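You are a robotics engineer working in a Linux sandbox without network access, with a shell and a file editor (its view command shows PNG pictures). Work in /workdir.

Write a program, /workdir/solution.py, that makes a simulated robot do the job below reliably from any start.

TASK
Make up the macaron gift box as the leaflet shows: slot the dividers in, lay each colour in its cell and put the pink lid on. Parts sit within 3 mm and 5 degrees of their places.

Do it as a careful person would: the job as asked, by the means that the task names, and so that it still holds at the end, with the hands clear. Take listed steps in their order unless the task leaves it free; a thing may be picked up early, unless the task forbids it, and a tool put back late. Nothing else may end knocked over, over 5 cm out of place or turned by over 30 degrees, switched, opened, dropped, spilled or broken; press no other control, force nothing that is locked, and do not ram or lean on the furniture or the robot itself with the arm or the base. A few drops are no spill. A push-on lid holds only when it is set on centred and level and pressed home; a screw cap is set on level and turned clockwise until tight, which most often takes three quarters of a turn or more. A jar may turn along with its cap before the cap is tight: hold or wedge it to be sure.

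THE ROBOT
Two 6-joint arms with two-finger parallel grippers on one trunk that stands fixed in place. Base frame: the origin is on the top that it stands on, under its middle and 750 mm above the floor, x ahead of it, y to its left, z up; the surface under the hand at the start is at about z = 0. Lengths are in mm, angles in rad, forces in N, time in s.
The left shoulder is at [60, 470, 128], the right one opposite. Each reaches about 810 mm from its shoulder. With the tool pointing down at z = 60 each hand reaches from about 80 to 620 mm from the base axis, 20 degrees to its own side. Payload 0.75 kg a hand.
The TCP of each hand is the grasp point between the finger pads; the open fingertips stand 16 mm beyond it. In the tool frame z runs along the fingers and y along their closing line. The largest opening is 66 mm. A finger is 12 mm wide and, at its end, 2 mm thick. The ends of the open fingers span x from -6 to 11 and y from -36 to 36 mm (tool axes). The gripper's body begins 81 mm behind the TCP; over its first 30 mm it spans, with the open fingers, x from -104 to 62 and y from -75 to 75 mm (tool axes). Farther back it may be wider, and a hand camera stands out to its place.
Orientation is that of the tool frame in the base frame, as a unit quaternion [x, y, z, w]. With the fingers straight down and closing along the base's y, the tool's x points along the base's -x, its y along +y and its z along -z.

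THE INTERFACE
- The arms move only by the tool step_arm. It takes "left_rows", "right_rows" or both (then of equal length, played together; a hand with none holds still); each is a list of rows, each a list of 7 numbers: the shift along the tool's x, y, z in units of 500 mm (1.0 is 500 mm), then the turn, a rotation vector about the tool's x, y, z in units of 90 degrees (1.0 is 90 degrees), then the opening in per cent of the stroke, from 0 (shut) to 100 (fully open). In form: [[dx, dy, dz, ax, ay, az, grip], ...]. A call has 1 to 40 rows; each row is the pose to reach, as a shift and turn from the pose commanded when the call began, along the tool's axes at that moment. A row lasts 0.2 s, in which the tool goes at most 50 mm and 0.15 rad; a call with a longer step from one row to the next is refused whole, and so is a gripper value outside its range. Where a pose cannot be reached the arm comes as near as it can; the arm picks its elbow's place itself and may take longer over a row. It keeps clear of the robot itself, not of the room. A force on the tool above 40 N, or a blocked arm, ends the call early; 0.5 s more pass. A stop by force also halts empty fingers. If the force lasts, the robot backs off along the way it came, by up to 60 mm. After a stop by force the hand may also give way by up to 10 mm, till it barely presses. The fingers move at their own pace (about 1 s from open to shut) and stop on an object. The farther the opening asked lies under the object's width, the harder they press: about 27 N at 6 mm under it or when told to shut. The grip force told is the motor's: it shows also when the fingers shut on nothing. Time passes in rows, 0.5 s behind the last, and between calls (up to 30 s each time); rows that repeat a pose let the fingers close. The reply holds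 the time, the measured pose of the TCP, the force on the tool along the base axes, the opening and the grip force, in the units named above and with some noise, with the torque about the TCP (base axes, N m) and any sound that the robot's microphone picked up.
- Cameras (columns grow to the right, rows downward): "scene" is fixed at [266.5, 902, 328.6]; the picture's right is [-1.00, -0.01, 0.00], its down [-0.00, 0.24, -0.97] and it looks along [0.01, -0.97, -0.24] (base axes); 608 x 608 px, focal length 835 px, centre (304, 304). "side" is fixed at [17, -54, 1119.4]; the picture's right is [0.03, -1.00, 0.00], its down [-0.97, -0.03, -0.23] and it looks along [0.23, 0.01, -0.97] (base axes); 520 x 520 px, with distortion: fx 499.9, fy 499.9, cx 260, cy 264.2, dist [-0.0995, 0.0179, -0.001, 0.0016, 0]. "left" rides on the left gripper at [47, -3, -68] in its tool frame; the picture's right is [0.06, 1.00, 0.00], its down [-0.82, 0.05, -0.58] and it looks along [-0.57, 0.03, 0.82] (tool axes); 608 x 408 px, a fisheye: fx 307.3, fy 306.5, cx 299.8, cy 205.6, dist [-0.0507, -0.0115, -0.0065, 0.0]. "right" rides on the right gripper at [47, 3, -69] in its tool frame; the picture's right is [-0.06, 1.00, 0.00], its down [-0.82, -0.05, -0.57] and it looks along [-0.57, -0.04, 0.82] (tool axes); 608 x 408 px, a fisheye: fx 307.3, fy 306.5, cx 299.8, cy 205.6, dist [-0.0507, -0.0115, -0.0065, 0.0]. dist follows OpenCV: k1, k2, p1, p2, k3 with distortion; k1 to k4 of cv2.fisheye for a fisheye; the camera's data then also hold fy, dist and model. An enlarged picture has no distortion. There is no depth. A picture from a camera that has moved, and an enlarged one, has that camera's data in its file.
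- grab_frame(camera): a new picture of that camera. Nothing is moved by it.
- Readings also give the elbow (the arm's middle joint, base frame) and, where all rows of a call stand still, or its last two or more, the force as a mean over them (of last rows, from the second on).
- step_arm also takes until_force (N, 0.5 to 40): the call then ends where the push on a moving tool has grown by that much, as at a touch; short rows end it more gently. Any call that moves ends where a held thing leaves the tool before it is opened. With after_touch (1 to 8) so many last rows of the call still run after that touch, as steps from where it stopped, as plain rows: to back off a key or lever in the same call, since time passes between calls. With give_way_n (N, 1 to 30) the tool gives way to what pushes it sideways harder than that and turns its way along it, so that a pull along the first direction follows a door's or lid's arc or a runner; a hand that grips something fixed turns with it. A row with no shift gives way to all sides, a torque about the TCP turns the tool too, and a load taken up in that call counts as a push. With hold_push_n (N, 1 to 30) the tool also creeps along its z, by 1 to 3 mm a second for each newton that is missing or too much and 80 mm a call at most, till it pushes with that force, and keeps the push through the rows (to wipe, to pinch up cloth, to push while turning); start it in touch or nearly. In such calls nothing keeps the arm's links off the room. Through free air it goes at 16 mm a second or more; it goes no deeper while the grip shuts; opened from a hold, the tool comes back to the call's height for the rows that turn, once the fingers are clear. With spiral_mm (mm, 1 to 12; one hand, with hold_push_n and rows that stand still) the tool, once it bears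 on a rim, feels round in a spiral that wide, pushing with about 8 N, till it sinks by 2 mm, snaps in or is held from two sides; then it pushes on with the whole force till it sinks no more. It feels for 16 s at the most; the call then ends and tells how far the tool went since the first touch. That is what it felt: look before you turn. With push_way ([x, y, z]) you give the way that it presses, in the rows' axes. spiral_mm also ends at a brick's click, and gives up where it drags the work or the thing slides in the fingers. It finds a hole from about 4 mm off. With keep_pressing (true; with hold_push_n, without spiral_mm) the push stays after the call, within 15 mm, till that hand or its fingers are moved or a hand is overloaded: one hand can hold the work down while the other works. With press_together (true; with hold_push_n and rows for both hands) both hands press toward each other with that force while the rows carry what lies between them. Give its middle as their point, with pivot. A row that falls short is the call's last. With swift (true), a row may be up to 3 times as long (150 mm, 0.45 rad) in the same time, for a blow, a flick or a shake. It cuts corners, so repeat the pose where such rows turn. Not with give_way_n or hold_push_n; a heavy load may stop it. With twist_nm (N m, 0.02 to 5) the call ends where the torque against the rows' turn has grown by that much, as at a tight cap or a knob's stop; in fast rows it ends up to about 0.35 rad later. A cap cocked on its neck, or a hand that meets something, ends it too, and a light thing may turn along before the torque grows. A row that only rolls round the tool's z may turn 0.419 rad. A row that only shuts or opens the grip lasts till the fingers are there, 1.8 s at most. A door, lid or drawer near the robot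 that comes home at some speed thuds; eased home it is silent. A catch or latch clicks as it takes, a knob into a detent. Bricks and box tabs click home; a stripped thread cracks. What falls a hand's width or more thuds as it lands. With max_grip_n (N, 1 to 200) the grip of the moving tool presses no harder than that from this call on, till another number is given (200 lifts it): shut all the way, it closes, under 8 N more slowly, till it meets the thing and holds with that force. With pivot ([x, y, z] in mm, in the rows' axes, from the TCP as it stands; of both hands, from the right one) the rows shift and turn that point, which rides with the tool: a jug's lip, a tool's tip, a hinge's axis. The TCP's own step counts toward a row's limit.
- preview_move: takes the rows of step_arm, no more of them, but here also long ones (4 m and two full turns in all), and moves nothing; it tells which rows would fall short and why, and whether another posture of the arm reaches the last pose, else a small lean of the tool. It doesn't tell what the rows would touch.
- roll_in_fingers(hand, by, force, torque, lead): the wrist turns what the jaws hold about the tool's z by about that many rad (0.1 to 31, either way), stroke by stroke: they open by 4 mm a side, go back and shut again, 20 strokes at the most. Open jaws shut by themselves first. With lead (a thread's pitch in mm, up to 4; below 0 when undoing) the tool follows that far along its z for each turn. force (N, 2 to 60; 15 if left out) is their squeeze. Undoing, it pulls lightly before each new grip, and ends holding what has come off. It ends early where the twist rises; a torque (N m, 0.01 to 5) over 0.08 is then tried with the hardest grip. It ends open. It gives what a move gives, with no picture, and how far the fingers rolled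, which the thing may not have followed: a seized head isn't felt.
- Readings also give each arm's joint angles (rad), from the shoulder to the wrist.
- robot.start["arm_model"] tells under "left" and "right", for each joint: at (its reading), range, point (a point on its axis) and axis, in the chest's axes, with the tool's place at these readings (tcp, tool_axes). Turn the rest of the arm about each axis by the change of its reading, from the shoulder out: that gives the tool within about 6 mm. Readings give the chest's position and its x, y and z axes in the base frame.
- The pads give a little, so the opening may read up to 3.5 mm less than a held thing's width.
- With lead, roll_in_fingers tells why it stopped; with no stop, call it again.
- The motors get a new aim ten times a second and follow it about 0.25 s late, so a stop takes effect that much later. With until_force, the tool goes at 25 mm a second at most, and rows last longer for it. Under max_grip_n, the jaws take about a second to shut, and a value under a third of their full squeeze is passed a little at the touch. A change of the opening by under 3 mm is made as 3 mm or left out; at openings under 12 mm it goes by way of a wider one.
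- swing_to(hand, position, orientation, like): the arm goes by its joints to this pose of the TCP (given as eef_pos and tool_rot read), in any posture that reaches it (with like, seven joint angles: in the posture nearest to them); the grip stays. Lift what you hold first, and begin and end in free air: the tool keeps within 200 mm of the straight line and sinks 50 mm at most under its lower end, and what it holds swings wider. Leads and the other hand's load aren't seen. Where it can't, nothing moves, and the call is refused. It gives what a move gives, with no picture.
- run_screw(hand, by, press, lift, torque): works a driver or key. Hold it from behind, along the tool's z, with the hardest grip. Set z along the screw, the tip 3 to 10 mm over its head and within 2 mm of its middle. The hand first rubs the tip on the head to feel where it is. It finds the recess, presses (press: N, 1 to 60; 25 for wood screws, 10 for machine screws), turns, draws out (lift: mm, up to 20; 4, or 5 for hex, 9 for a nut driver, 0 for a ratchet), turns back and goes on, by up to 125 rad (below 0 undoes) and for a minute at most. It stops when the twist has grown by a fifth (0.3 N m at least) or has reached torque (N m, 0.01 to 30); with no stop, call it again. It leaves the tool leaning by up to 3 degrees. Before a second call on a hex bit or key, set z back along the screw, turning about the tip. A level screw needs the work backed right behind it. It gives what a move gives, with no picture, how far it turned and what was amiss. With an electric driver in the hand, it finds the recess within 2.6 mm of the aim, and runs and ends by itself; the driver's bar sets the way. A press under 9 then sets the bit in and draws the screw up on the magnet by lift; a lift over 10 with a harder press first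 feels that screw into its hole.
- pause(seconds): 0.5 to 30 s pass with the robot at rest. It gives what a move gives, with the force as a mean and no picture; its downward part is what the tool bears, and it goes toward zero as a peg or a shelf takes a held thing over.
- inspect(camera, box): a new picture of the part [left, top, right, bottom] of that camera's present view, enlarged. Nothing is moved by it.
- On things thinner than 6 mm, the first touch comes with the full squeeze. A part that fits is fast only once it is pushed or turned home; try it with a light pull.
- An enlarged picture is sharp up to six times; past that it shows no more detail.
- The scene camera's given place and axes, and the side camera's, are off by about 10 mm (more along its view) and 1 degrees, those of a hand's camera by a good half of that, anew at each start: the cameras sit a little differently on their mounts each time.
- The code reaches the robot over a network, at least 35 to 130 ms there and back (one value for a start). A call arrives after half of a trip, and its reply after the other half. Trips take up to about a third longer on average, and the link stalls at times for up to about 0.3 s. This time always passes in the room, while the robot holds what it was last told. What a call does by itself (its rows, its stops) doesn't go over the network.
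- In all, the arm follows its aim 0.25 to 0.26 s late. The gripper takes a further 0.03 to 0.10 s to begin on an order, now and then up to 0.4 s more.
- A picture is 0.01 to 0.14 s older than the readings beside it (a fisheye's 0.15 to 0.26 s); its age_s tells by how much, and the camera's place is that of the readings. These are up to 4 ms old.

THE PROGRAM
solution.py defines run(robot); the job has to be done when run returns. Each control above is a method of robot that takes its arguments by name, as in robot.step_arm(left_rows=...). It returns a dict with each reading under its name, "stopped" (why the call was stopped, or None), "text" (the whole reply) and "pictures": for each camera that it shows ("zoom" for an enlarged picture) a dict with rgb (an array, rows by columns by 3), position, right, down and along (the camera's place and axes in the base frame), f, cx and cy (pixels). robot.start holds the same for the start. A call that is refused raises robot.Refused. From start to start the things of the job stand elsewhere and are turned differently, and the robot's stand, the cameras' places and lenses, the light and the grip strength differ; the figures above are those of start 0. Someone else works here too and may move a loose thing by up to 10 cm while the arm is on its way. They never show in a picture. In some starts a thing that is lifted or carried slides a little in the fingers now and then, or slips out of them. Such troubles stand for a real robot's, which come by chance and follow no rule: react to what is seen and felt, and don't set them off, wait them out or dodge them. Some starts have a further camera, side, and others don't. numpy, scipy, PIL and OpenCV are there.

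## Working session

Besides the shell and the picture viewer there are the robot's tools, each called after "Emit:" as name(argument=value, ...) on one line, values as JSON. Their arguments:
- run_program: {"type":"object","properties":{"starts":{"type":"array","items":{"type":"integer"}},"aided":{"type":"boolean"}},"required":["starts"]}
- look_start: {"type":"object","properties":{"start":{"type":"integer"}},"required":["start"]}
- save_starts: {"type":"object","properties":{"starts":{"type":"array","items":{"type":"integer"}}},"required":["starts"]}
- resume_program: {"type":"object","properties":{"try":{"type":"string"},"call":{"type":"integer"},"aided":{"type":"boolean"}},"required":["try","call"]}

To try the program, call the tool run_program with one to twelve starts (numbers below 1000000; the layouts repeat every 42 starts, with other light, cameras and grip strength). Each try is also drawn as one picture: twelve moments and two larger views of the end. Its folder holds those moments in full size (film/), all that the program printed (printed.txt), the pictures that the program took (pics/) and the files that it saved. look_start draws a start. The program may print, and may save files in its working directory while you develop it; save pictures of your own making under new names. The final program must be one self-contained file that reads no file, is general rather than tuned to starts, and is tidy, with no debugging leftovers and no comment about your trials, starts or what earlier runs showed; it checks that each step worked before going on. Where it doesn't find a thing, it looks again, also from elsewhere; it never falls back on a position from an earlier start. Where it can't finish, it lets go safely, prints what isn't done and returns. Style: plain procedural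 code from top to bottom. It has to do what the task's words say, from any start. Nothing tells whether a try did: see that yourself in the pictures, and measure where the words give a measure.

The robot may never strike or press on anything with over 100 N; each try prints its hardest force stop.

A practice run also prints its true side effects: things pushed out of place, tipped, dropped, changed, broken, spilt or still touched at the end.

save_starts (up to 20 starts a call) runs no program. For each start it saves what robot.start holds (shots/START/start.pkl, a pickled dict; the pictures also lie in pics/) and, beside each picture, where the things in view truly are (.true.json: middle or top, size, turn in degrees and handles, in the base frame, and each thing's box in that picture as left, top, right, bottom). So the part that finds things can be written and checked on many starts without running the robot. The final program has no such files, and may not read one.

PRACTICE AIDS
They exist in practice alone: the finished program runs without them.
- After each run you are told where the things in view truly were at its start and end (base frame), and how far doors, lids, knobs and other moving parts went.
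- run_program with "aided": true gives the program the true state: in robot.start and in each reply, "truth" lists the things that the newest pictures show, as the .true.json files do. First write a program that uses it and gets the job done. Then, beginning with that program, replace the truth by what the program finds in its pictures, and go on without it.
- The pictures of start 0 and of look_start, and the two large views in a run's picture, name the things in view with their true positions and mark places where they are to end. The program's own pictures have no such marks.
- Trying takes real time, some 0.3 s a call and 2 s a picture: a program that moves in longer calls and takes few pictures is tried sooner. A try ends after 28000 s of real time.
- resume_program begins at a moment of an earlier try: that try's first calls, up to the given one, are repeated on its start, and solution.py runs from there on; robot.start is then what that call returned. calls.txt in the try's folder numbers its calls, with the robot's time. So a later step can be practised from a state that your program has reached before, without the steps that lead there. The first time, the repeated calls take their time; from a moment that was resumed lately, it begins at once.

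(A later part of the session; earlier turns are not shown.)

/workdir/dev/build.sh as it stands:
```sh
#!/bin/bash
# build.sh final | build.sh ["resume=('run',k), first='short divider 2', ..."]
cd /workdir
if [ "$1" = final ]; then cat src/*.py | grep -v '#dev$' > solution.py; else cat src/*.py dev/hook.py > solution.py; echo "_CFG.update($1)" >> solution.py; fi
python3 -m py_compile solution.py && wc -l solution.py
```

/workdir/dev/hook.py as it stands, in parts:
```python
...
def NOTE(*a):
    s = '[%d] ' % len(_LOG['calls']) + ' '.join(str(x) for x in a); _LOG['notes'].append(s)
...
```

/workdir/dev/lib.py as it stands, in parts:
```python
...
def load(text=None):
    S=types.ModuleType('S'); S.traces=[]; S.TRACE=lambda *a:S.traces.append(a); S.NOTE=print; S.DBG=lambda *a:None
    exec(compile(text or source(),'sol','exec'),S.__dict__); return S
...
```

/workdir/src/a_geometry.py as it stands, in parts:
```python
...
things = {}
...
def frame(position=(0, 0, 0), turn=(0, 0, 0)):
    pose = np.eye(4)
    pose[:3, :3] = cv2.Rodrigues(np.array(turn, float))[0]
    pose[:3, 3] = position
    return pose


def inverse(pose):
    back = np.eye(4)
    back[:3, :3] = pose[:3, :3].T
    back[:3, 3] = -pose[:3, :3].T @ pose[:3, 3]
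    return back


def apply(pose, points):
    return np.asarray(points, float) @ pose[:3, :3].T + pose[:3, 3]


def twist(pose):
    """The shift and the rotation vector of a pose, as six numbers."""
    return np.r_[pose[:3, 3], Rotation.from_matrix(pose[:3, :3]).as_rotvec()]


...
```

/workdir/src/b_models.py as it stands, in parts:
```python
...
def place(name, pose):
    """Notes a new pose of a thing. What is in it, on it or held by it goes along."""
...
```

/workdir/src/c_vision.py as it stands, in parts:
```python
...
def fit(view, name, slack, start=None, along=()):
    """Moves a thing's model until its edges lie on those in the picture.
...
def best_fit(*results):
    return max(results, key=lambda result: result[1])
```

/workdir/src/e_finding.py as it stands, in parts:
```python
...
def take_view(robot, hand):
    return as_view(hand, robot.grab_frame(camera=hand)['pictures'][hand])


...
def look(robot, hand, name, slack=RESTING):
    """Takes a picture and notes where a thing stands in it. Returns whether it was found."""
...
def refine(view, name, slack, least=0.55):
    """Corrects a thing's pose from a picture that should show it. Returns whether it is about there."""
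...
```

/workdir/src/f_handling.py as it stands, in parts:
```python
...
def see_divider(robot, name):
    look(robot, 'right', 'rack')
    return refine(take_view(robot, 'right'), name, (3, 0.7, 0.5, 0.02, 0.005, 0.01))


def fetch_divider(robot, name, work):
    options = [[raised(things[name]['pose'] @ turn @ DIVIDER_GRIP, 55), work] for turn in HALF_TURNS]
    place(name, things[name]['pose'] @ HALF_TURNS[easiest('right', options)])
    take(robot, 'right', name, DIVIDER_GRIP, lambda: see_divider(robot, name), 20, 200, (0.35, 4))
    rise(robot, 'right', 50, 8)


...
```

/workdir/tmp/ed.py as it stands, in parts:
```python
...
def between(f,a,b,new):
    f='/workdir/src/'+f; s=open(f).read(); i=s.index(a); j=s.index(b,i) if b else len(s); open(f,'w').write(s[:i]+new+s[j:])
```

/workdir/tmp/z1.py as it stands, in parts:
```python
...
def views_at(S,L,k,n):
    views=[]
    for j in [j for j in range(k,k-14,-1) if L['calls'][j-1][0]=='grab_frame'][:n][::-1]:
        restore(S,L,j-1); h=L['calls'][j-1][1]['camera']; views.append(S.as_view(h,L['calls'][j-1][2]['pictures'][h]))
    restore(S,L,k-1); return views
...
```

View /workdir/tmp/a.png

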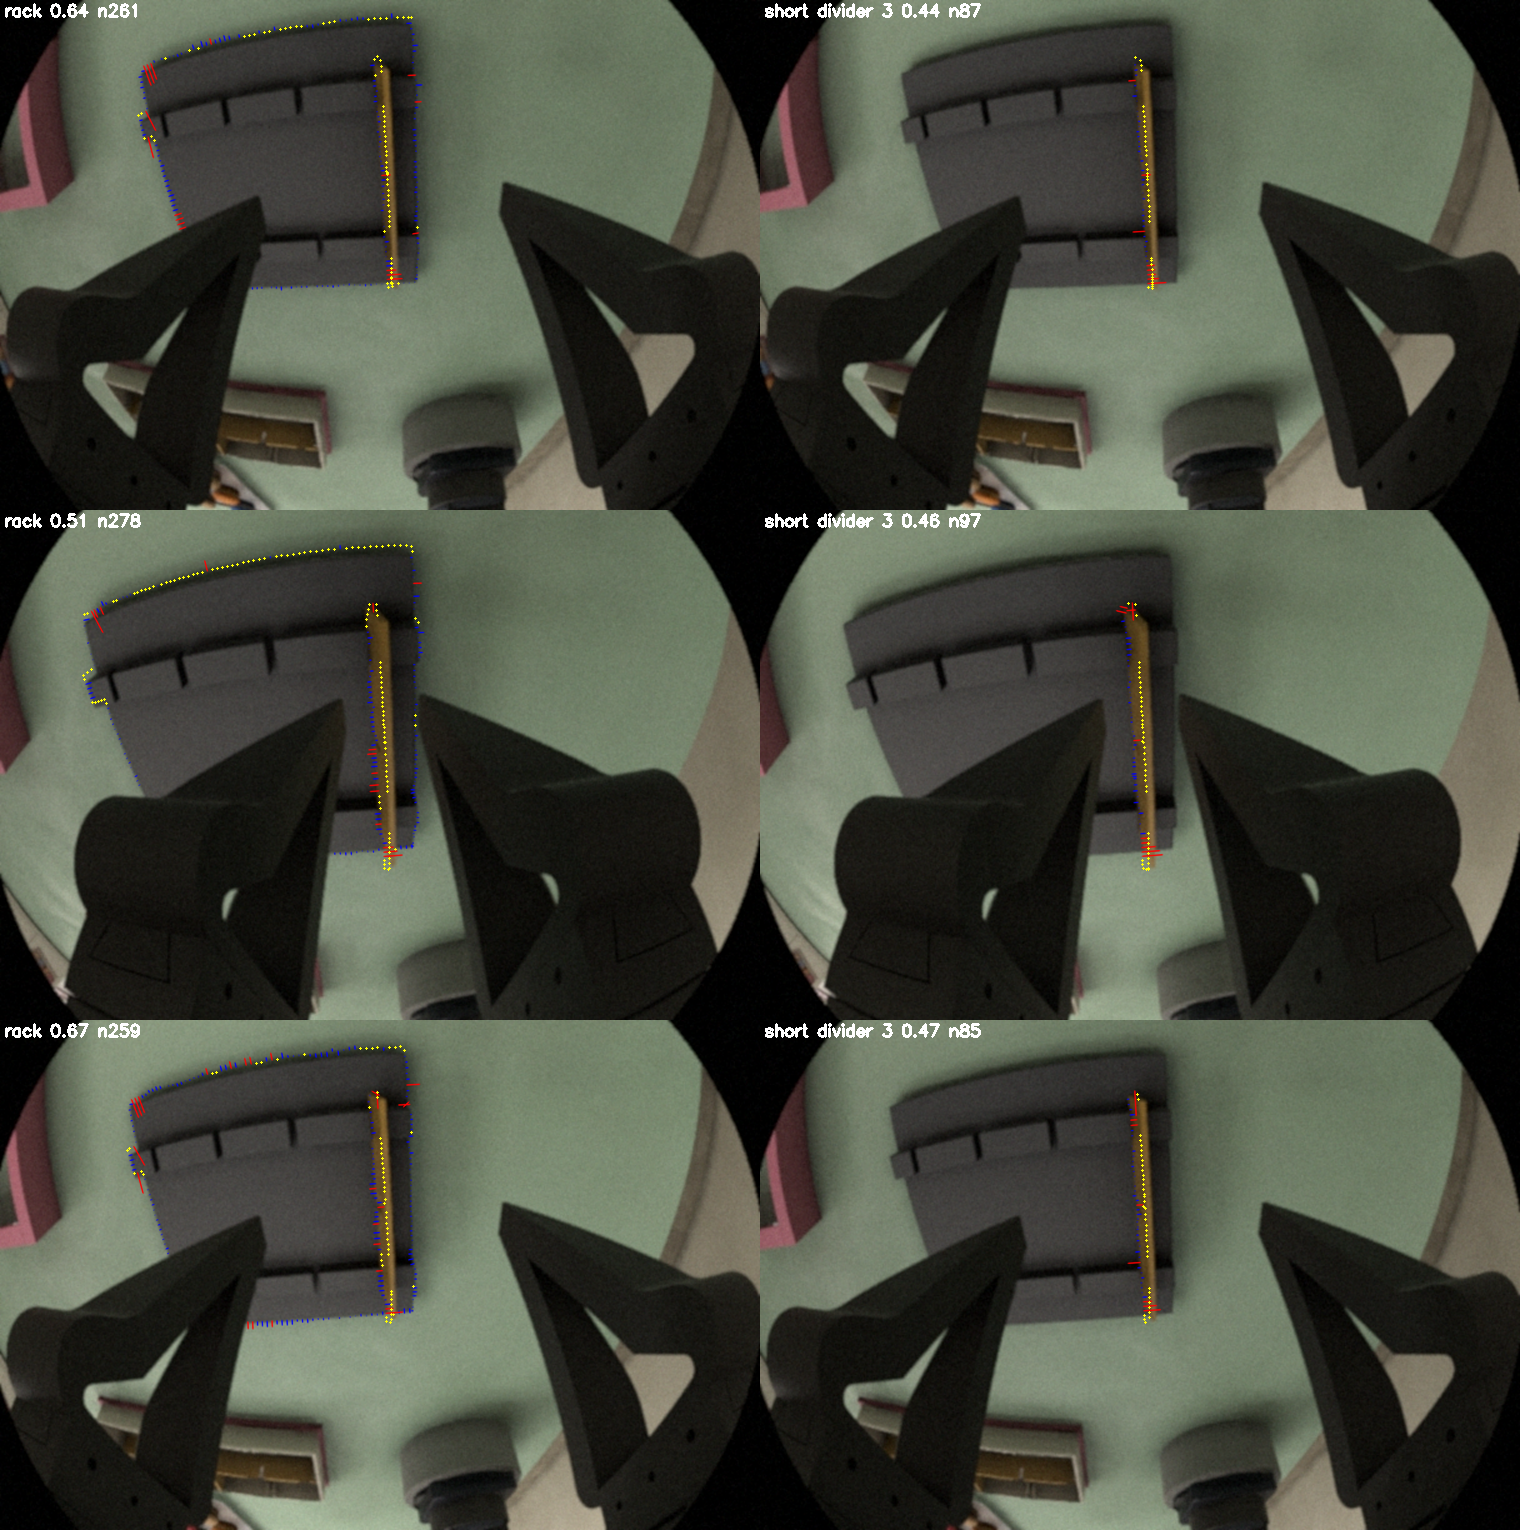

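```bash
cd /workdir; python3 - <<'E'
import sys; sys.path.insert(0,'tmp'); from ed import *
between('f_handling.py','def see_divider(','def fetch_divider(','''def see_divider(robot, name):
    """Measures a divider where it stands or leans in the rack. One that is missing there counts as fallen."""
    rack_seen, view = look(robot, 'right', 'rack'), take_view(robot, 'right')
    seen = any(refine(view, name, (3, 0.7, 0.5, lean, 0.005, 0.01)) for lean in (0.02, 0.1))
    if rack_seen and not seen:
        things[name]['on'] = None
    return seen


''')
E
cat > tmp/z4.py <<'E'
import sys; sys.path.insert(0,'/workdir/dev'); from lib import *
sys.path.insert(0,'/workdir/tmp'); from x1 import restore
from z1 import views_at
L=pickle.load(open('/workdir/runs/056_start22/log.pkl','rb')); S=load(); name='short divider 3'
for k in (264,282,297,311,325,342):
    V=views_at(S,L,k,1); print(k,any(S.refine(V[0],name,(3,.7,.5,l,.005,.01)) for l in (.02,.1)), S.twist(S.inverse(S.things['rack']['pose'])@S.things[name]['pose'])*(1,1,1,57,57,57))
E
python3 tmp/z4.py; grep -h "no longer where it was" runs/0[3-5]*/printed.txt | sort | uniq -c | sort -rn
```

```text
refine right short divider 3 0.44 [-0.    0.07 -0.   -0.08  0.    0.09]
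refine right short divider 3 0.95 [ 3.22 -0.49 -0.06 -8.48  0.03  0.01]
264 True [  -3.22  -47.51    7.94    0.05   13.24 -178.57]
refine right short divider 3 0.46 [-0.29 -0.51  0.    0.17 -0.01 -0.28]
refine right short divider 3 0.74 [-1.71  2.7   0.02  8.24 -0.05 -0.29]
282 True [  -0.    -52.41    8.18    0.03  -18.35 -177.86]
refine right short divider 3 0.47 [-0.29 -0.29  0.01  0.24 -0.01 -0.46]
refine right short divider 3 0.74 [ 0.35  2.67  0.01  7.76 -0.04 -0.54]
297 True [  -2.06  -52.39    8.17    0.06  -17.62 -178.18]
refine right short divider 3 0.48 [ 0.33 -0.47  0.01  0.11 -0.01 -0.53]
refine right short divider 3 0.81 [ 2.9   2.33  0.04  7.11 -0.03 -0.43]
311 True [  -4.61  -52.08    8.18    0.06  -16.6  -178.17]
refine right short divider 3 0.48 [ 0.1  -0.02  0.   -0.21 -0.   -0.55]
refine right short divider 3 0.82 [ 0.96  2.85  0.04  7.07 -0.04 -0.55]
325 True [  -2.67  -52.58    8.21    0.04  -16.55 -178.3 ]
refine right short divider 3 0.56 [ 1.61  1.57  0.54 -1.98  0.   -0.35]
342 True [ -4.41 -52.44   8.92  -0.11   9.92 178.47]
      8 Trouble: the red macaron 2 is no longer where it was.
      7 Trouble: the box is no longer where it was.
      5 Trouble: the short divider 3 is no longer where it was.
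      5 Trouble: the red macaron 1 is no longer where it was.
      3 Trouble: the short divider 1 is no longer where it was.
      3 Trouble: the orange macaron 2 is no longer where it was.
      3 Trouble: the orange macaron 1 is no longer where it was.
      3 Trouble: the blue macaron 1 is no longer where it was.
      2 Trouble: the lid is no longer where it was.
      2 Trouble: the blue macaron 2 is no longer where it was.
```

```bash
cd /workdir; python3 - <<'E'
import sys; sys.path.insert(0,'tmp'); from ed import *
between('f_handling.py','def see_divider(','def fetch_divider(','''def see_divider(robot, name):
    """Measures a divider where it stands or leans in the rack. One that is missing there counts as fallen."""
    rack_seen, view = look(robot, 'right', 'rack'), take_view(robot, 'right')
    slack = (3, 0.7, 0.5, 0.02, 0.005, 0.01)
    if refine(view, name, slack):
        return True
    leant = [things[name]['pose'] @ frame(turn=(lean, 0, 0)) for lean in (-0.14, -0.07, 0.07, 0.14)]
    pose, share = best_fit(*(fit(view, name, slack, start) for start in leant))
    NOTE('leant', name, round(share, 2), twist(inverse(things[name]['pose']) @ pose) * (1, 1, 1, 57, 57, 57))  #dev
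    if share > 0.55:
        place(name, pose)
    elif rack_seen:
        things[name]['on'] = None
    return share > 0.55


''')
E
cat > tmp/z4.py <<'E'
import sys; sys.path.insert(0,'/workdir/dev'); from lib import *
sys.path.insert(0,'/workdir/tmp'); from x1 import restore
from z1 import views_at
L=pickle.load(open('/workdir/runs/056_start22/log.pkl','rb')); S=load(); name='short divider 3'
for k in (264,282,297,311,325,342):
    V=views_at(S,L,k,1); S.look=lambda *a:True; S.take_view=lambda *a:V[0]
    print(k,S.see_divider(None,name), S.apply(S.inverse(S.things['rack']['pose'])@S.things[name]['pose'],[(0,0,0),(0,0,23)])[:,1])
E
python3 tmp/z4.py; grep -h "refine right .* divider" -A1 runs/0[34]*/notes.txt | grep -c TROUBLE
```

```text
refine right short divider 3 0.44 [-0.    0.07 -0.   -0.08  0.    0.09]
leant short divider 3 0.94 [ 3.21 -0.47 -0.02 -8.41  0.03  0.03]
264 True [-47.53 -50.91]
refine right short divider 3 0.46 [-0.29 -0.51  0.    0.17 -0.01 -0.28]
leant short divider 3 0.95 [  1.32  -1.98   0.19 -11.96   0.02  -0.42]
282 True [-47.76 -51.15]
refine right short divider 3 0.47 [-0.29 -0.29  0.01  0.24 -0.01 -0.46]
leant short divider 3 0.79 [ 0.26  2.72  0.17  7.85 -0.01 -0.58]
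297 True [-52.43 -47.87]
refine right short divider 3 0.48 [ 0.33 -0.47  0.01  0.11 -0.01 -0.53]
leant short divider 3 0.91 [  1.72  -1.69   0.18 -11.61   0.01  -0.46]
311 True [-48.05 -51.3 ]
refine right short divider 3 0.48 [ 0.1  -0.02  0.   -0.21 -0.   -0.55]
leant short divider 3 0.9 [  1.9   -1.25   0.15 -11.8    0.02  -0.68]
325 True [-48.49 -51.82]
refine right short divider 3 0.56 [ 1.61  1.57  0.54 -1.98  0.   -0.35]
342 True [-52.44 -49.89]
0
```

```bash
cd /workdir; cp -r src old/src_057; dev/build.sh final; grep -n -E "NOTE|TRACE|DBG|ERR\(|_CFG|open\(|pickle|#dev" solution.py; awk 'length>120{print FILENAME": "FNR}' solution.py; python3 -m pyflakes solution.py 2>&1 | head; python3 - <<'E'
import ast,re
s=open('/workdir/solution.py').read(); t=ast.parse(s)
names=[n.name for n in t.body if isinstance(n,ast.FunctionDef)]+[x.id for n in t.body if isinstance(n,ast.Assign) for x in ast.walk(n.targets[0]) if isinstance(x,ast.Name)]
print('unused:',[n for n in names if len(re.findall(r'\b'+n+r'\b',s))<2])
E
```

```text
1984 solution.py
python3.13: No module named pyflakes
unused: ['run']
```

Emit:
run_program(starts=[46,96,98,99,101,102,104,105,106,107,108,124])

```text
start 46: the program ran to its end; ended at 682 s after 461 calls; force stops 0; side effects: none; picture: runs/057_start46/film.png
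truly, at the start (base frame, mm): gift box middle [266.0, -76.0, 13.0], turned 4.0 degrees; long divider middle [195.0, -304.0, 20.0], turned -123.0 degrees; short divider middle [114.0, -252.0, 20.0], turned -123.0 degrees; short divider middle [141.0, -269.0, 20.0], turned -123.0 degrees; short divider middle [168.0, -287.0, 20.0], turned -123.0 degrees; red macaron middle [188.0, 229.0, 17.0], turned -95.0 degrees; orange macaron middle [254.0, 150.0, 17.0], turned -58.0 degrees; blue macaron middle [122.0, 309.0, 17.0], turned -21.0 degrees; beige macaron middle [109.0, 163.0, 17.0], turned 16.0 degrees; blue macaron middle [181.0, 157.0, 17.0], turned -84.0 degrees; beige macaron middle [195.0, 302.0, 17.0], turned -47.0 degrees; red macaron middle [261.0, 222.0, 17.0], turned -10.0 degrees; orange macaron middle [116.0, 236.0, 17.0], turned 27.0 degrees; gift box lid middle [433.0, -368.0, 26.0], turned -108.0 degrees; black macaron middle [268.0, 295.0, 17.0], turned -95.0 degrees; square tray middle [188.0, 229.0, 6.0], turned -95.0 degrees
truly, at the end (base frame, mm): gift box middle [209.0, -3.0, 13.0], turned -1.0 degrees; long divider middle [209.0, -3.0, 16.0], turned -1.0 degrees; short divider middle [159.0, -2.0, 16.0], turned -91.0 degrees; short divider middle [260.0, -3.0, 16.0], turned -91.0 degrees; short divider middle [209.0, -3.0, 16.0], turned -91.0 degrees; red macaron middle [236.0, 23.0, 17.0], turned -111.0 degrees; orange macaron middle [283.0, 20.0, 17.0], turned -58.0 degrees; blue macaron middle [234.0, -28.0, 17.0], turned -22.0 degrees; beige macaron middle [185.0, 23.0, 17.0], turned 16.0 degrees; blue macaron middle [135.0, 23.0, 17.0], turned -54.0 degrees; beige macaron middle [284.0, -29.0, 17.0], turned -67.0 degrees; red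 macaron middle [135.0, -27.0, 17.0], turned -86.0 degrees; orange macaron middle [185.0, -27.0, 17.0], turned 27.0 degrees; gift box lid middle [209.0, -3.0, 32.0], turned -1.0 degrees; black macaron middle [268.0, 295.0, 17.0], turned -95.0 degrees; divider rack middle [154.0, -278.0, 8.0], turned -123.0 degrees
The gift box is made up.

start 96: the program ran to its end; ended at 755 s after 439 calls; force stops 0; side effects: none; picture: runs/057_start96/film.png
truly, at the start (base frame, mm): gift box middle [386.0, 36.0, 13.0], turned -15.0 degrees; long divider middle [303.0, -187.0, 20.0], turned -93.0 degrees; short divider middle [207.0, -182.0, 20.0], turned -93.0 degrees; short divider middle [239.0, -183.0, 20.0], turned -93.0 degrees; short divider middle [271.0, -185.0, 20.0], turned -93.0 degrees; red macaron middle [375.0, 275.0, 17.0], turned -81.0 degrees; orange macaron middle [459.0, 214.0, 17.0], turned -44.0 degrees; blue macaron middle [292.0, 336.0, 17.0], turned -7.0 degrees; beige macaron middle [315.0, 191.0, 17.0], turned 30.0 degrees; blue macaron middle [387.0, 203.0, 17.0], turned -70.0 degrees; beige macaron middle [364.0, 347.0, 17.0], turned -33.0 degrees; red macaron middle [447.0, 286.0, 17.0], turned 4.0 degrees; orange macaron middle [303.0, 263.0, 17.0], turned 41.0 degrees; gift box lid middle [454.0, -247.0, 26.0], turned -78.0 degrees; black macaron middle [436.0, 358.0, 17.0], turned -81.0 degrees; square tray middle [375.0, 275.0, 6.0], turned -81.0 degrees
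truly, at the end (base frame, mm): gift box middle [214.0, -1.0, 13.0], turned 0.0 degrees; long divider middle [214.0, -1.0, 16.0], turned 0.0 degrees; short divider middle [164.0, -1.0, 16.0], turned -90.0 degrees; short divider middle [264.0, -1.0, 16.0], turned -90.0 degrees; short divider middle [214.0, -1.0, 16.0], turned -90.0 degrees; red macaron middle [239.0, 25.0, 17.0], turned -126.0 degrees; orange macaron middle [189.0, -25.0, 17.0], turned 61.0 degrees; blue macaron middle [139.0, 25.0, 17.0], turned -22.0 degrees; beige macaron middle [189.0, 23.0, 17.0], turned 0.0 degrees; blue macaron middle [238.0, -26.0, 17.0], turned -55.0 degrees; beige macaron middle [289.0, -26.0, 17.0], turned -78.0 degrees; red macaron middle [139.0, -26.0, 17.0], turned -160.0 degrees; orange macaron middle [289.0, 24.0, 17.0], turned 11.0 degrees; gift box lid middle [214.0, -1.0, 32.0], turned 180.0 degrees; black macaron middle [436.0, 358.0, 17.0], turned -81.0 degrees; square tray middle [375.0, 275.0, 6.0], turned -81.0 degrees
The gift box is made up.

start 98: the program ran to its end; ended at 738 s after 455 calls; force stops 0; side effects: none; picture: runs/057_start98/film.png
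truly, at the start (base frame, mm): gift box middle [261.0, -14.0, 13.0], turned 143.0 degrees; long divider middle [298.0, -289.0, 20.0], turned -69.0 degrees; short divider middle [208.0, -323.0, 20.0], turned -69.0 degrees; short divider middle [238.0, -311.0, 20.0], turned -69.0 degrees; short divider middle [268.0, -300.0, 20.0], turned -69.0 degrees; red macaron middle [340.0, 278.0, 17.0], turned -80.0 degrees; orange macaron middle [425.0, 219.0, 17.0], turned -43.0 degrees; blue macaron middle [255.0, 337.0, 17.0], turned -6.0 degrees; beige macaron middle [281.0, 193.0, 17.0], turned 31.0 degrees; blue macaron middle [353.0, 206.0, 17.0], turned -69.0 degrees; beige macaron middle [327.0, 350.0, 17.0], turned -32.0 degrees; red macaron middle [412.0, 291.0, 17.0], turned 5.0 degrees; orange macaron middle [268.0, 265.0, 17.0], turned 42.0 degrees; gift box lid middle [424.0, -307.0, 26.0], turned -89.0 degrees; square tray middle [340.0, 278.0, 6.0], turned -80.0 degrees; divider rack middle [253.0, -306.0, 8.0], turned -69.0 degrees
truly, at the end (base frame, mm): gift box middle [223.0, -8.0, 13.0], turned -179.0 degrees; long divider middle [223.0, -8.0, 16.0], turned 1.0 degrees; short divider middle [173.0, -8.0, 16.0], turned 91.0 degrees; short divider middle [273.0, -7.0, 16.0], turned -89.0 degrees; short divider middle [223.0, -8.0, 16.0], turned -89.0 degrees; red macaron middle [148.0, -33.0, 17.0], turned 176.0 degrees; orange macaron middle [298.0, 19.0, 17.0], turned 153.0 degrees; blue macaron middle [248.0, -32.0, 17.0], turned -36.0 degrees; beige macaron middle [197.0, 17.0, 17.0], turned 1.0 degrees; blue macaron middle [148.0, 16.0, 17.0], turned -68.0 degrees; beige macaron middle [298.0, -31.0, 17.0], turned -77.0 degrees; red macaron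 middle [247.0, 19.0, 17.0], turned -40.0 degrees; orange macaron middle [198.0, -33.0, 17.0], turned 13.0 degrees; gift box lid middle [223.0, -8.0, 32.0], turned 1.0 degrees; black macaron middle [399.0, 363.0, 17.0], turned -80.0 degrees; divider rack middle [249.0, -307.0, 8.0], turned -71.0 degrees
The gift box is made up.

start 99: the program ran to its end; ended at 776 s after 478 calls; force stops 0; side effects: none; picture: runs/057_start99/film.png
truly, at the start (base frame, mm): gift box middle [283.0, -2.0, 13.0], turned -70.0 degrees; long divider middle [266.0, -369.0, 20.0], turned -102.0 degrees; short divider middle [173.0, -349.0, 20.0], turned -102.0 degrees; short divider middle [204.0, -355.0, 20.0], turned -102.0 degrees; short divider middle [235.0, -362.0, 20.0], turned -102.0 degrees; red macaron middle [367.0, 262.0, 17.0], turned -95.0 degrees; orange macaron middle [433.0, 183.0, 17.0], turned -58.0 degrees; blue macaron middle [301.0, 342.0, 17.0], turned -21.0 degrees; beige macaron middle [288.0, 196.0, 17.0], turned 16.0 degrees; blue macaron middle [360.0, 189.0, 17.0], turned -84.0 degrees; beige macaron middle [374.0, 335.0, 17.0], turned -47.0 degrees; red macaron middle [440.0, 255.0, 17.0], turned -10.0 degrees; orange macaron middle [295.0, 269.0, 17.0], turned 27.0 degrees; gift box lid middle [485.0, -420.0, 26.0], turned -75.0 degrees; leaflet middle [613.0, -46.0, 133.0], turned -88.0 degrees; square tray middle [367.0, 262.0, 6.0], turned -95.0 degrees
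truly, at the end (base frame, mm): gift box middle [215.0, -9.0, 13.0], turned -1.0 degrees; long divider middle [215.0, -10.0, 16.0], turned -1.0 degrees; short divider middle [165.0, -9.0, 16.0], turned 89.0 degrees; short divider middle [265.0, -10.0, 16.0], turned 89.0 degrees; short divider middle [216.0, -10.0, 16.0], turned -91.0 degrees; red macaron middle [140.0, -34.0, 17.0], turned -139.0 degrees; orange macaron middle [291.0, 15.0, 17.0], turned 135.0 degrees; blue macaron middle [240.0, -34.0, 17.0], turned -67.0 degrees; beige macaron middle [289.0, -33.0, 17.0], turned -1.0 degrees; blue macaron middle [140.0, 17.0, 17.0], turned -86.0 degrees; beige macaron middle [191.0, 15.0, 17.0], turned -93.0 degrees; red macaron middle [241.0, 15.0, 17.0], turned -101.0 degrees; orange macaron middle [191.0, -35.0, 17.0], turned -4.0 degrees; gift box lid middle [215.0, -10.0, 32.0], turned 0.0 degrees; divider rack middle [222.0, -359.0, 8.0], turned -103.0 degrees; black macaron middle [447.0, 328.0, 17.0], turned -95.0 degrees
Trouble: the beige macaron 2 slipped out of the fingers.
The gift box is made up.

start 101: the program ran to its end; ended at 739 s after 454 calls; force stops 0; side effects: none; picture: runs/057_start101/film.png
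truly, at the start (base frame, mm): gift box middle [201.0, 6.0, 13.0], turned -34.0 degrees; long divider middle [225.0, -282.0, 20.0], turned -95.0 degrees; short divider middle [129.0, -273.0, 20.0], turned -95.0 degrees; short divider middle [161.0, -276.0, 20.0], turned -95.0 degrees; short divider middle [193.0, -279.0, 20.0], turned -95.0 degrees; red macaron middle [317.0, 314.0, 17.0], turned -107.0 degrees; orange macaron middle [365.0, 223.0, 17.0], turned -70.0 degrees; blue macaron middle [268.0, 405.0, 17.0], turned -33.0 degrees; beige macaron middle [225.0, 266.0, 17.0], turned 4.0 degrees; blue macaron middle [295.0, 244.0, 17.0], turned -96.0 degrees; beige macaron middle [338.0, 384.0, 17.0], turned -59.0 degrees; red macaron middle [386.0, 293.0, 17.0], turned -22.0 degrees; orange macaron middle [247.0, 335.0, 17.0], turned 15.0 degrees; gift box lid middle [364.0, -290.0, 26.0], turned 104.0 degrees; black macaron middle [408.0, 362.0, 17.0], turned -107.0 degrees; square tray middle [317.0, 314.0, 6.0], turned -107.0 degrees
truly, at the end (base frame, mm): gift box middle [208.0, -8.0, 13.0], turned 0.0 degrees; long divider middle [208.0, -8.0, 16.0], turned 0.0 degrees; short divider middle [158.0, -9.0, 16.0], turned 90.0 degrees; short divider middle [258.0, -8.0, 16.0], turned -89.0 degrees; short divider middle [208.0, -8.0, 16.0], turned -90.0 degrees; red macaron middle [133.0, -33.0, 17.0], turned -152.0 degrees; orange macaron middle [283.0, 18.0, 17.0], turned -99.0 degrees; blue macaron middle [233.0, -33.0, 17.0], turned -92.0 degrees; beige macaron middle [184.0, 17.0, 17.0], turned -25.0 degrees; blue macaron middle [134.0, 17.0, 17.0], turned -51.0 degrees; beige macaron middle [284.0, -32.0, 17.0], turned -104.0 degrees; red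 macaron middle [234.0, 18.0, 17.0], turned -67.0 degrees; orange macaron middle [184.0, -32.0, 17.0], turned -26.0 degrees; gift box lid middle [208.0, -8.0, 32.0], turned -180.0 degrees; black macaron middle [408.0, 362.0, 17.0], turned -107.0 degrees; square tray middle [317.0, 314.0, 6.0], turned -107.0 degrees
The gift box is made up.

start 102: the program ran to its end; ended at 773 s after 478 calls; force stops 0; side effects: none; picture: runs/057_start102/film.png
truly, at the start (base frame, mm): gift box middle [210.0, -51.0, 13.0], turned 163.0 degrees; long divider middle [159.0, -241.0, 20.0], turned -65.0 degrees; short divider middle [73.0, -282.0, 20.0], turned -65.0 degrees; short divider middle [101.0, -268.0, 20.0], turned -65.0 degrees; short divider middle [130.0, -255.0, 20.0], turned -65.0 degrees; red macaron middle [343.0, 244.0, 17.0], turned -111.0 degrees; orange macaron middle [384.0, 149.0, 17.0], turned -74.0 degrees; blue macaron middle [301.0, 338.0, 17.0], turned -37.0 degrees; beige macaron middle [248.0, 202.0, 17.0], turned 0.0 degrees; blue macaron middle [316.0, 176.0, 17.0], turned -100.0 degrees; beige macaron middle [369.0, 311.0, 17.0], turned -63.0 degrees; red macaron middle [411.0, 217.0, 17.0], turned -26.0 degrees; orange macaron middle [275.0, 270.0, 17.0], turned 11.0 degrees; gift box lid middle [318.0, -336.0, 26.0], turned 88.0 degrees; black macaron middle [437.0, 285.0, 17.0], turned -111.0 degrees; square tray middle [343.0, 244.0, 6.0], turned -111.0 degrees
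truly, at the end (base frame, mm): gift box middle [216.0, -6.0, 13.0], turned 180.0 degrees; long divider middle [217.0, -7.0, 16.0], turned 0.0 degrees; short divider middle [167.0, -7.0, 16.0], turned -90.0 degrees; short divider middle [266.0, -6.0, 16.0], turned -90.0 degrees; short divider middle [216.0, -6.0, 16.0], turned -90.0 degrees; red macaron middle [241.0, 19.0, 17.0], turned -142.0 degrees; orange macaron middle [292.0, 19.0, 17.0], turned -90.0 degrees; blue macaron middle [240.0, -31.0, 17.0], turned -83.0 degrees; beige macaron middle [292.0, -32.0, 17.0], turned -16.0 degrees; blue macaron middle [141.0, 19.0, 17.0], turned -86.0 degrees; beige macaron middle [191.0, 19.0, 17.0], turned -111.0 degrees; red macaron middle [141.0, -32.0, 17.0], turned -160.0 degrees; orange macaron middle [192.0, -31.0, 17.0], turned -20.0 degrees; gift box lid middle [216.0, -7.0, 32.0], turned 180.0 degrees; black macaron middle [437.0, 285.0, 17.0], turned -111.0 degrees; square tray middle [343.0, 243.0, 6.0], turned -111.0 degrees
Trouble: the box is no longer where it was.
The gift box is made up.

start 104: the program ran to its end; ended at 742 s after 495 calls; force stops 0; side effects: none; picture: runs/057_start104/film.png
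truly, at the start (base frame, mm): gift box middle [284.0, -54.0, 13.0], turned -169.0 degrees; long divider middle [255.0, -305.0, 20.0], turned -93.0 degrees; short divider middle [159.0, -299.0, 20.0], turned -93.0 degrees; short divider middle [191.0, -301.0, 20.0], turned -93.0 degrees; short divider middle [223.0, -303.0, 20.0], turned -93.0 degrees; red macaron middle [243.0, 262.0, 17.0], turned -102.0 degrees; orange macaron middle [299.0, 175.0, 17.0], turned -65.0 degrees; blue macaron middle [187.0, 349.0, 17.0], turned -28.0 degrees; beige macaron middle [156.0, 206.0, 17.0], turned 9.0 degrees; blue macaron middle [228.0, 191.0, 17.0], turned -91.0 degrees; beige macaron middle [259.0, 333.0, 17.0], turned -54.0 degrees; red macaron middle [314.0, 247.0, 17.0], turned -17.0 degrees; orange macaron middle [172.0, 278.0, 17.0], turned 20.0 degrees; gift box lid middle [438.0, -307.0, 26.0], turned -82.0 degrees; black macaron middle [330.0, 318.0, 17.0], turned -102.0 degrees; square tray middle [243.0, 262.0, 6.0], turned -102.0 degrees
truly, at the end (base frame, mm): gift box middle [219.0, -10.0, 13.0], turned 178.0 degrees; long divider middle [219.0, -10.0, 16.0], turned -2.0 degrees; short divider middle [170.0, -9.0, 16.0], turned -92.0 degrees; short divider middle [270.0, -12.0, 16.0], turned -92.0 degrees; short divider middle [220.0, -10.0, 16.0], turned -92.0 degrees; red macaron middle [144.0, -32.0, 17.0], turned -117.0 degrees; orange macaron middle [295.0, 12.0, 17.0], turned -83.0 degrees; blue macaron middle [146.0, 17.0, 17.0], turned 30.0 degrees; beige macaron middle [197.0, 16.0, 17.0], turned 7.0 degrees; blue macaron middle [244.0, -35.0, 17.0], turned -108.0 degrees; beige macaron middle [294.0, -39.0, 17.0], turned -87.0 degrees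; red macaron middle [246.0, 14.0, 17.0], turned -47.0 degrees; orange macaron middle [194.0, -34.0, 17.0], turned 3.0 degrees; gift box lid middle [220.0, -10.0, 32.0], turned 178.0 degrees; black macaron middle [330.0, 318.0, 17.0], turned -102.0 degrees; divider rack middle [207.0, -302.0, 8.0], turned -93.0 degrees
The gift box is made up.

start 105: the program ran to its end; ended at 762 s after 505 calls; force stops 0; side effects: none; picture: runs/057_start105/film.png
truly, at the start (base frame, mm): gift box middle [320.0, -66.0, 13.0], turned -115.0 degrees; long divider middle [317.0, -327.0, 20.0], turned -75.0 degrees; short divider middle [224.0, -353.0, 20.0], turned -75.0 degrees; short divider middle [255.0, -344.0, 20.0], turned -75.0 degrees; short divider middle [286.0, -336.0, 20.0], turned -75.0 degrees; red macaron middle [375.0, 282.0, 17.0], turned -116.0 degrees; orange macaron middle [409.0, 185.0, 17.0], turned -79.0 degrees; blue macaron middle [340.0, 380.0, 17.0], turned -42.0 degrees; beige macaron middle [277.0, 248.0, 17.0], turned -5.0 degrees; blue macaron middle [343.0, 217.0, 17.0], turned -105.0 degrees; beige macaron middle [406.0, 348.0, 17.0], turned -68.0 degrees; red macaron middle [440.0, 251.0, 17.0], turned -31.0 degrees; orange macaron middle [309.0, 314.0, 17.0], turned 6.0 degrees; gift box lid middle [555.0, -395.0, 26.0], turned -38.0 degrees; square tray middle [375.0, 282.0, 6.0], turned -116.0 degrees; black macaron middle [472.0, 317.0, 17.0], turned -116.0 degrees
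truly, at the end (base frame, mm): gift box middle [215.0, -7.0, 13.0], turned -180.0 degrees; long divider middle [215.0, -8.0, 16.0], turned 0.0 degrees; short divider middle [165.0, -8.0, 16.0], turned -90.0 degrees; short divider middle [265.0, -8.0, 16.0], turned -90.0 degrees; short divider middle [215.0, -7.0, 16.0], turned -90.0 degrees; red macaron middle [139.0, -33.0, 17.0], turned 123.0 degrees; orange macaron middle [290.0, 18.0, 17.0], turned -124.0 degrees; blue macaron middle [140.0, 17.0, 17.0], turned -58.0 degrees; beige macaron middle [191.0, 17.0, 17.0], turned -35.0 degrees; blue macaron middle [240.0, -32.0, 17.0], turned -135.0 degrees; beige macaron middle [290.0, -32.0, 17.0], turned -113.0 degrees; red macaron middle [241.0, 17.0, 17.0], turned -120.0 degrees; orange macaron middle [190.0, -32.0, 17.0], turned -39.0 degrees; gift box lid middle [215.0, -8.0, 32.0], turned -180.0 degrees; divider rack middle [272.0, -340.0, 8.0], turned -75.0 degrees; square tray middle [375.0, 282.0, 6.0], turned -116.0 degrees
The gift box is made up.

start 106: the program ran to its end; ended at 721 s after 463 calls; force stops 0; side effects: none; picture: runs/057_start106/film.png
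truly, at the start (base frame, mm): gift box middle [350.0, -1.0, 13.0], turned -33.0 degrees; long divider middle [180.0, -214.0, 20.0], turned -82.0 degrees; short divider middle [84.0, -227.0, 20.0], turned -82.0 degrees; short divider middle [116.0, -223.0, 20.0], turned -82.0 degrees; short divider middle [148.0, -218.0, 20.0], turned -82.0 degrees; red macaron middle [345.0, 269.0, 17.0], turned -83.0 degrees; orange macaron middle [426.0, 206.0, 17.0], turned -46.0 degrees; blue macaron middle [263.0, 332.0, 17.0], turned -9.0 degrees; beige macaron middle [281.0, 188.0, 17.0], turned 28.0 degrees; blue macaron middle [354.0, 197.0, 17.0], turned -72.0 degrees; beige macaron middle [336.0, 341.0, 17.0], turned -35.0 degrees; red macaron middle [417.0, 278.0, 17.0], turned 2.0 degrees; orange macaron middle [272.0, 260.0, 17.0], turned 39.0 degrees; gift box lid middle [336.0, -321.0, 26.0], turned -88.0 degrees; leaflet middle [604.0, -26.0, 133.0], turned -92.0 degrees; square tray middle [345.0, 269.0, 6.0], turned -83.0 degrees
truly, at the end (base frame, mm): gift box middle [214.0, -2.0, 13.0], turned -1.0 degrees; long divider middle [214.0, -2.0, 16.0], turned -1.0 degrees; short divider middle [164.0, -1.0, 16.0], turned -91.0 degrees; short divider middle [264.0, -2.0, 16.0], turned -91.0 degrees; short divider middle [214.0, -2.0, 16.0], turned -91.0 degrees; red macaron middle [139.0, -26.0, 17.0], turned -114.0 degrees; orange macaron middle [290.0, 22.0, 17.0], turned 58.0 degrees; blue macaron middle [238.0, -28.0, 17.0], turned -43.0 degrees; beige macaron middle [189.0, 23.0, 17.0], turned -1.0 degrees; blue macaron middle [139.0, 24.0, 17.0], turned -73.0 degrees; beige macaron middle [288.0, -27.0, 17.0], turned -81.0 degrees; red macaron middle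 [240.0, 22.0, 17.0], turned 106.0 degrees; orange macaron middle [188.0, -27.0, 17.0], turned 8.0 degrees; gift box lid middle [214.0, -3.0, 32.0], turned -1.0 degrees; black macaron middle [408.0, 350.0, 17.0], turned -83.0 degrees; square tray middle [345.0, 269.0, 6.0], turned -83.0 degrees
The gift box is made up.

start 107: the program ran to its end; ended at 727 s after 451 calls; force stops 0; side effects: none; picture: runs/057_start107/film.png
truly, at the start (base frame, mm): gift box middle [279.0, -40.0, 13.0], turned -98.0 degrees; long divider middle [231.0, -304.0, 20.0], turned -119.0 degrees; short divider middle [147.0, -257.0, 20.0], turned -119.0 degrees; short divider middle [175.0, -273.0, 20.0], turned -119.0 degrees; short divider middle [203.0, -288.0, 20.0], turned -119.0 degrees; red macaron middle [237.0, 251.0, 17.0], turned -79.0 degrees; orange macaron middle [323.0, 194.0, 17.0], turned -42.0 degrees; blue macaron middle [151.0, 308.0, 17.0], turned -5.0 degrees; beige macaron middle [180.0, 165.0, 17.0], turned 32.0 degrees; blue macaron middle [251.0, 179.0, 17.0], turned -68.0 degrees; beige macaron middle [222.0, 322.0, 17.0], turned -31.0 degrees; red macaron middle [308.0, 265.0, 17.0], turned 6.0 degrees; orange macaron middle [165.0, 236.0, 17.0], turned 43.0 degrees; gift box lid middle [390.0, -310.0, 26.0], turned -84.0 degrees; black macaron middle [294.0, 337.0, 17.0], turned -79.0 degrees; square tray middle [237.0, 251.0, 6.0], turned -79.0 degrees
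truly, at the end (base frame, mm): gift box middle [219.0, -3.0, 13.0], turned -179.0 degrees; long divider middle [219.0, -4.0, 16.0], turned 1.0 degrees; short divider middle [169.0, -4.0, 16.0], turned -89.0 degrees; short divider middle [269.0, -3.0, 16.0], turned -89.0 degrees; short divider middle [220.0, -4.0, 16.0], turned -89.0 degrees; red macaron middle [243.0, 22.0, 17.0], turned -93.0 degrees; orange macaron middle [294.0, 22.0, 17.0], turned -57.0 degrees; blue macaron middle [144.0, 21.0, 17.0], turned 6.0 degrees; beige macaron middle [194.0, 21.0, 17.0], turned 32.0 degrees; blue macaron middle [244.0, -28.0, 17.0], turned -83.0 degrees; beige macaron middle [294.0, -27.0, 17.0], turned -61.0 degrees; red macaron middle [145.0, -29.0, 17.0], turned -39.0 degrees; orange macaron middle [195.0, -29.0, 17.0], turned 28.0 degrees; gift box lid middle [220.0, -4.0, 32.0], turned 1.0 degrees; black macaron middle [294.0, 337.0, 17.0], turned -79.0 degrees; divider rack middle [190.0, -281.0, 8.0], turned -119.0 degrees
The gift box is made up.

start 108: the program ran to its end; ended at 706 s after 450 calls; force stops 0; side effects: none; picture: runs/057_start108/film.png
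truly, at the start (base frame, mm): gift box middle [307.0, -62.0, 13.0], turned 89.0 degrees; long divider middle [251.0, -288.0, 20.0], turned -98.0 degrees; short divider middle [156.0, -274.0, 20.0], turned -98.0 degrees; short divider middle [188.0, -279.0, 20.0], turned -98.0 degrees; short divider middle [220.0, -283.0, 20.0], turned -98.0 degrees; red macaron middle [297.0, 248.0, 17.0], turned -71.0 degrees; orange macaron middle [390.0, 203.0, 17.0], turned -34.0 degrees; blue macaron middle [205.0, 294.0, 17.0], turned 3.0 degrees; beige macaron middle [252.0, 155.0, 17.0], turned 40.0 degrees; blue macaron middle [321.0, 179.0, 17.0], turned -60.0 degrees; beige macaron middle [274.0, 317.0, 17.0], turned -23.0 degrees; red macaron middle [366.0, 272.0, 17.0], turned 14.0 degrees; orange macaron middle [228.0, 225.0, 17.0], turned 51.0 degrees; gift box lid middle [461.0, -415.0, 26.0], turned -99.0 degrees; leaflet middle [564.0, -40.0, 133.0], turned -90.0 degrees; square tray middle [297.0, 248.0, 6.0], turned -71.0 degrees
truly, at the end (base frame, mm): gift box middle [213.0, -2.0, 13.0], turned -180.0 degrees; long divider middle [212.0, -2.0, 16.0], turned 0.0 degrees; short divider middle [263.0, -2.0, 16.0], turned -90.0 degrees; short divider middle [163.0, -2.0, 16.0], turned -90.0 degrees; short divider middle [213.0, -2.0, 16.0], turned -90.0 degrees; red macaron middle [186.0, -28.0, 17.0], turned -102.0 degrees; orange macaron middle [138.0, -28.0, 17.0], turned -156.0 degrees; blue macaron middle [288.0, -26.0, 17.0], turned 19.0 degrees; beige macaron middle [137.0, 23.0, 17.0], turned 85.0 degrees; blue macaron middle [188.0, 24.0, 17.0], turned -76.0 degrees; beige macaron middle [239.0, -26.0, 17.0], turned -53.0 degrees; red macaron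 middle [288.0, 23.0, 17.0], turned -17.0 degrees; orange macaron middle [237.0, 23.0, 17.0], turned 36.0 degrees; gift box lid middle [212.0, -3.0, 32.0], turned 0.0 degrees; black macaron middle [343.0, 341.0, 17.0], turned -71.0 degrees; divider rack middle [205.0, -281.0, 8.0], turned -99.0 degrees
The gift box is made up.

start 124: the program ran to its end; ended at 748 s after 479 calls; force stops 0; side effects: none; picture: runs/057_start124/film.png
truly, at the start (base frame, mm): gift box middle [268.0, -11.0, 13.0], turned 13.0 degrees; long divider middle [227.0, -227.0, 20.0], turned -55.0 degrees; short divider middle [148.0, -283.0, 20.0], turned -55.0 degrees; short divider middle [175.0, -264.0, 20.0], turned -55.0 degrees; short divider middle [201.0, -246.0, 20.0], turned -55.0 degrees; red macaron middle [304.0, 325.0, 17.0], turned -102.0 degrees; orange macaron middle [360.0, 239.0, 17.0], turned -65.0 degrees; blue macaron middle [248.0, 412.0, 17.0], turned -28.0 degrees; beige macaron middle [217.0, 269.0, 17.0], turned 9.0 degrees; blue macaron middle [289.0, 254.0, 17.0], turned -91.0 degrees; beige macaron middle [319.0, 397.0, 17.0], turned -54.0 degrees; red macaron middle [375.0, 310.0, 17.0], turned -17.0 degrees; orange macaron middle [233.0, 340.0, 17.0], turned 20.0 degrees; gift box lid middle [380.0, -225.0, 26.0], turned -100.0 degrees; black macaron middle [391.0, 381.0, 17.0], turned -102.0 degrees; square tray middle [304.0, 325.0, 6.0], turned -102.0 degrees
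truly, at the end (base frame, mm): gift box middle [218.0, -4.0, 13.0], turned -1.0 degrees; long divider middle [218.0, -4.0, 16.0], turned -1.0 degrees; short divider middle [168.0, -3.0, 16.0], turned 89.0 degrees; short divider middle [268.0, -5.0, 16.0], turned -91.0 degrees; short divider middle [218.0, -4.0, 16.0], turned -91.0 degrees; red macaron middle [143.0, -28.0, 17.0], turned -122.0 degrees; orange macaron middle [293.0, 21.0, 17.0], turned -92.0 degrees; blue macaron middle [243.0, -29.0, 17.0], turned -88.0 degrees; beige macaron middle [193.0, 22.0, 17.0], turned -22.0 degrees; blue macaron middle [144.0, 23.0, 17.0], turned -91.0 degrees; beige macaron middle [292.0, -31.0, 17.0], turned -99.0 degrees; red macaron middle [244.0, 22.0, 17.0], turned -61.0 degrees; orange macaron middle [193.0, -27.0, 17.0], turned -24.0 degrees; gift box lid middle [219.0, -4.0, 32.0], turned -1.0 degrees; black macaron middle [391.0, 381.0, 17.0], turned -102.0 degrees; square tray middle [304.0, 325.0, 6.0], turned -102.0 degrees
Trouble: the red macaron 2 slipped out of the fingers.
The gift box is made up.
```

```bash
cd /workdir; cat > tmp/check57.py <<'E'
import numpy as np
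# box, long, 3 shorts (x,y,turn); red,orange,blue,beige,blue,beige,red,orange (x,y); lid
D={
46:([209,-3,-1],[209,-3,-1],[[159,-2,-91],[260,-3,-91],[209,-3,-91]],[[236,23],[283,20],[234,-28],[185,23],[135,23],[284,-29],[135,-27],[185,-27]],[209,-3,-1]),
96:([214,-1,0],[214,-1,0],[[164,-1,-90],[264,-1,-90],[214,-1,-90]],[[239,25],[189,-25],[139,25],[189,23],[238,-26],[289,-26],[139,-26],[289,24]],[214,-1,180]),
98:([223,-8,-179],[223,-8,1],[[173,-8,91],[273,-7,-89],[223,-8,-89]],[[148,-33],[298,19],[248,-32],[197,17],[148,16],[298,-31],[247,19],[198,-33]],[223,-8,1]),
99:([215,-9,-1],[215,-10,-1],[[165,-9,89],[265,-10,89],[216,-10,-91]],[[140,-34],[291,15],[240,-34],[289,-33],[140,17],[191,15],[241,15],[191,-35]],[215,-10,0]),
101:([208,-8,0],[208,-8,0],[[158,-9,90],[258,-8,-89],[208,-8,-90]],[[133,-33],[283,18],[233,-33],[184,17],[134,17],[284,-32],[234,18],[184,-32]],[208,-8,-180]),
102:([216,-6,180],[217,-7,0],[[167,-7,-90],[266,-6,-90],[216,-6,-90]],[[241,19],[292,19],[240,-31],[292,-32],[141,19],[191,19],[141,-32],[192,-31]],[216,-7,180]),
104:([219,-10,178],[219,-10,-2],[[170,-9,-92],[270,-12,-92],[220,-10,-92]],[[144,-32],[295,12],[146,17],[197,16],[244,-35],[294,-39],[246,14],[194,-34]],[220,-10,178]),
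105:([215,-7,-180],[215,-8,0],[[165,-8,-90],[265,-8,-90],[215,-7,-90]],[[139,-33],[290,18],[140,17],[191,17],[240,-32],[290,-32],[241,17],[190,-32]],[215,-8,-180]),
106:([214,-2,-1],[214,-2,-1],[[164,-1,-91],[264,-2,-91],[214,-2,-91]],[[139,-26],[290,22],[238,-28],[189,23],[139,24],[288,-27],[240,22],[188,-27]],[214,-3,-1]),
107:([219,-3,-179],[219,-4,1],[[169,-4,-89],[269,-3,-89],[220,-4,-89]],[[243,22],[294,22],[144,21],[194,21],[244,-28],[294,-27],[145,-29],[195,-29]],[220,-4,1]),
108:([213,-2,-180],[212,-2,0],[[263,-2,-90],[163,-2,-90],[213,-2,-90]],[[186,-28],[138,-28],[288,-26],[137,23],[188,24],[239,-26],[288,23],[237,23]],[212,-3,0]),
124:([218,-4,-1],[218,-4,-1],[[168,-3,89],[268,-5,-91],[218,-4,-91]],[[143,-28],[293,21],[243,-29],[193,22],[144,23],[292,-31],[244,22],[193,-27]],[219,-4,-1])}
P={(-75,25):'blue',(-25,25):'beige',(25,25):'red',(75,25):'orange',(-75,-25):'red',(-25,-25):'orange',(25,-25):'blue',(75,-25):'beige'}
C='red orange blue beige blue beige red orange'.split()
for s,(b,l,sh,m,lid) in D.items():
    a=np.radians(b[2]); R=np.array([[np.cos(a),np.sin(a)],[-np.sin(a),np.cos(a)]]); rel=lambda p:R@(np.array(p[:2],float)-b[:2]); turn=lambda t,o:abs((t-b[2]-o+90)%180-90)
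    mac=min(max(min(np.linalg.norm(k*rel(p)-c) for c in P if P[c]==col) for p,col in zip(m,C)) for k in(1,-1))
    div=max([np.linalg.norm(rel(l))]+[np.linalg.norm(r-(x,0)) for r,x in zip(sorted(map(rel,sh),key=lambda r:r[0]),(-50,0,50))])
    print(s,'macarons %.1f  dividers %.1f mm %d deg  lid %.1f mm %d deg'%(mac,div,max([turn(l[2],0)]+[turn(x[2],90) for x in sh]),np.linalg.norm(rel(lid)),turn(lid[2],0)))
E
python3 tmp/check57.py
```

```text
46 macarons 2.1  dividers 1.3 mm 0 deg  lid 0.0 mm 0 deg
96 macarons 1.0  dividers 0.0 mm 0 deg  lid 0.0 mm 0 deg
98 macarons 1.7  dividers 0.9 mm 0 deg  lid 0.0 mm 0 deg
99 macarons 2.4  dividers 1.4 mm 0 deg  lid 1.0 mm 1 deg
101 macarons 1.4  dividers 1.0 mm 1 deg  lid 0.0 mm 0 deg
102 macarons 1.4  dividers 1.4 mm 0 deg  lid 1.0 mm 0 deg
104 macarons 2.1  dividers 1.2 mm 0 deg  lid 1.0 mm 0 deg
105 macarons 1.4  dividers 1.0 mm 0 deg  lid 1.0 mm 0 deg
106 macarons 1.4  dividers 0.9 mm 0 deg  lid 1.0 mm 0 deg
107 macarons 1.4  dividers 1.4 mm 0 deg  lid 1.4 mm 0 deg
108 macarons 2.2  dividers 1.0 mm 0 deg  lid 1.4 mm 0 deg
124 macarons 1.6  dividers 0.1 mm 0 deg  lid 1.0 mm 0 deg
```

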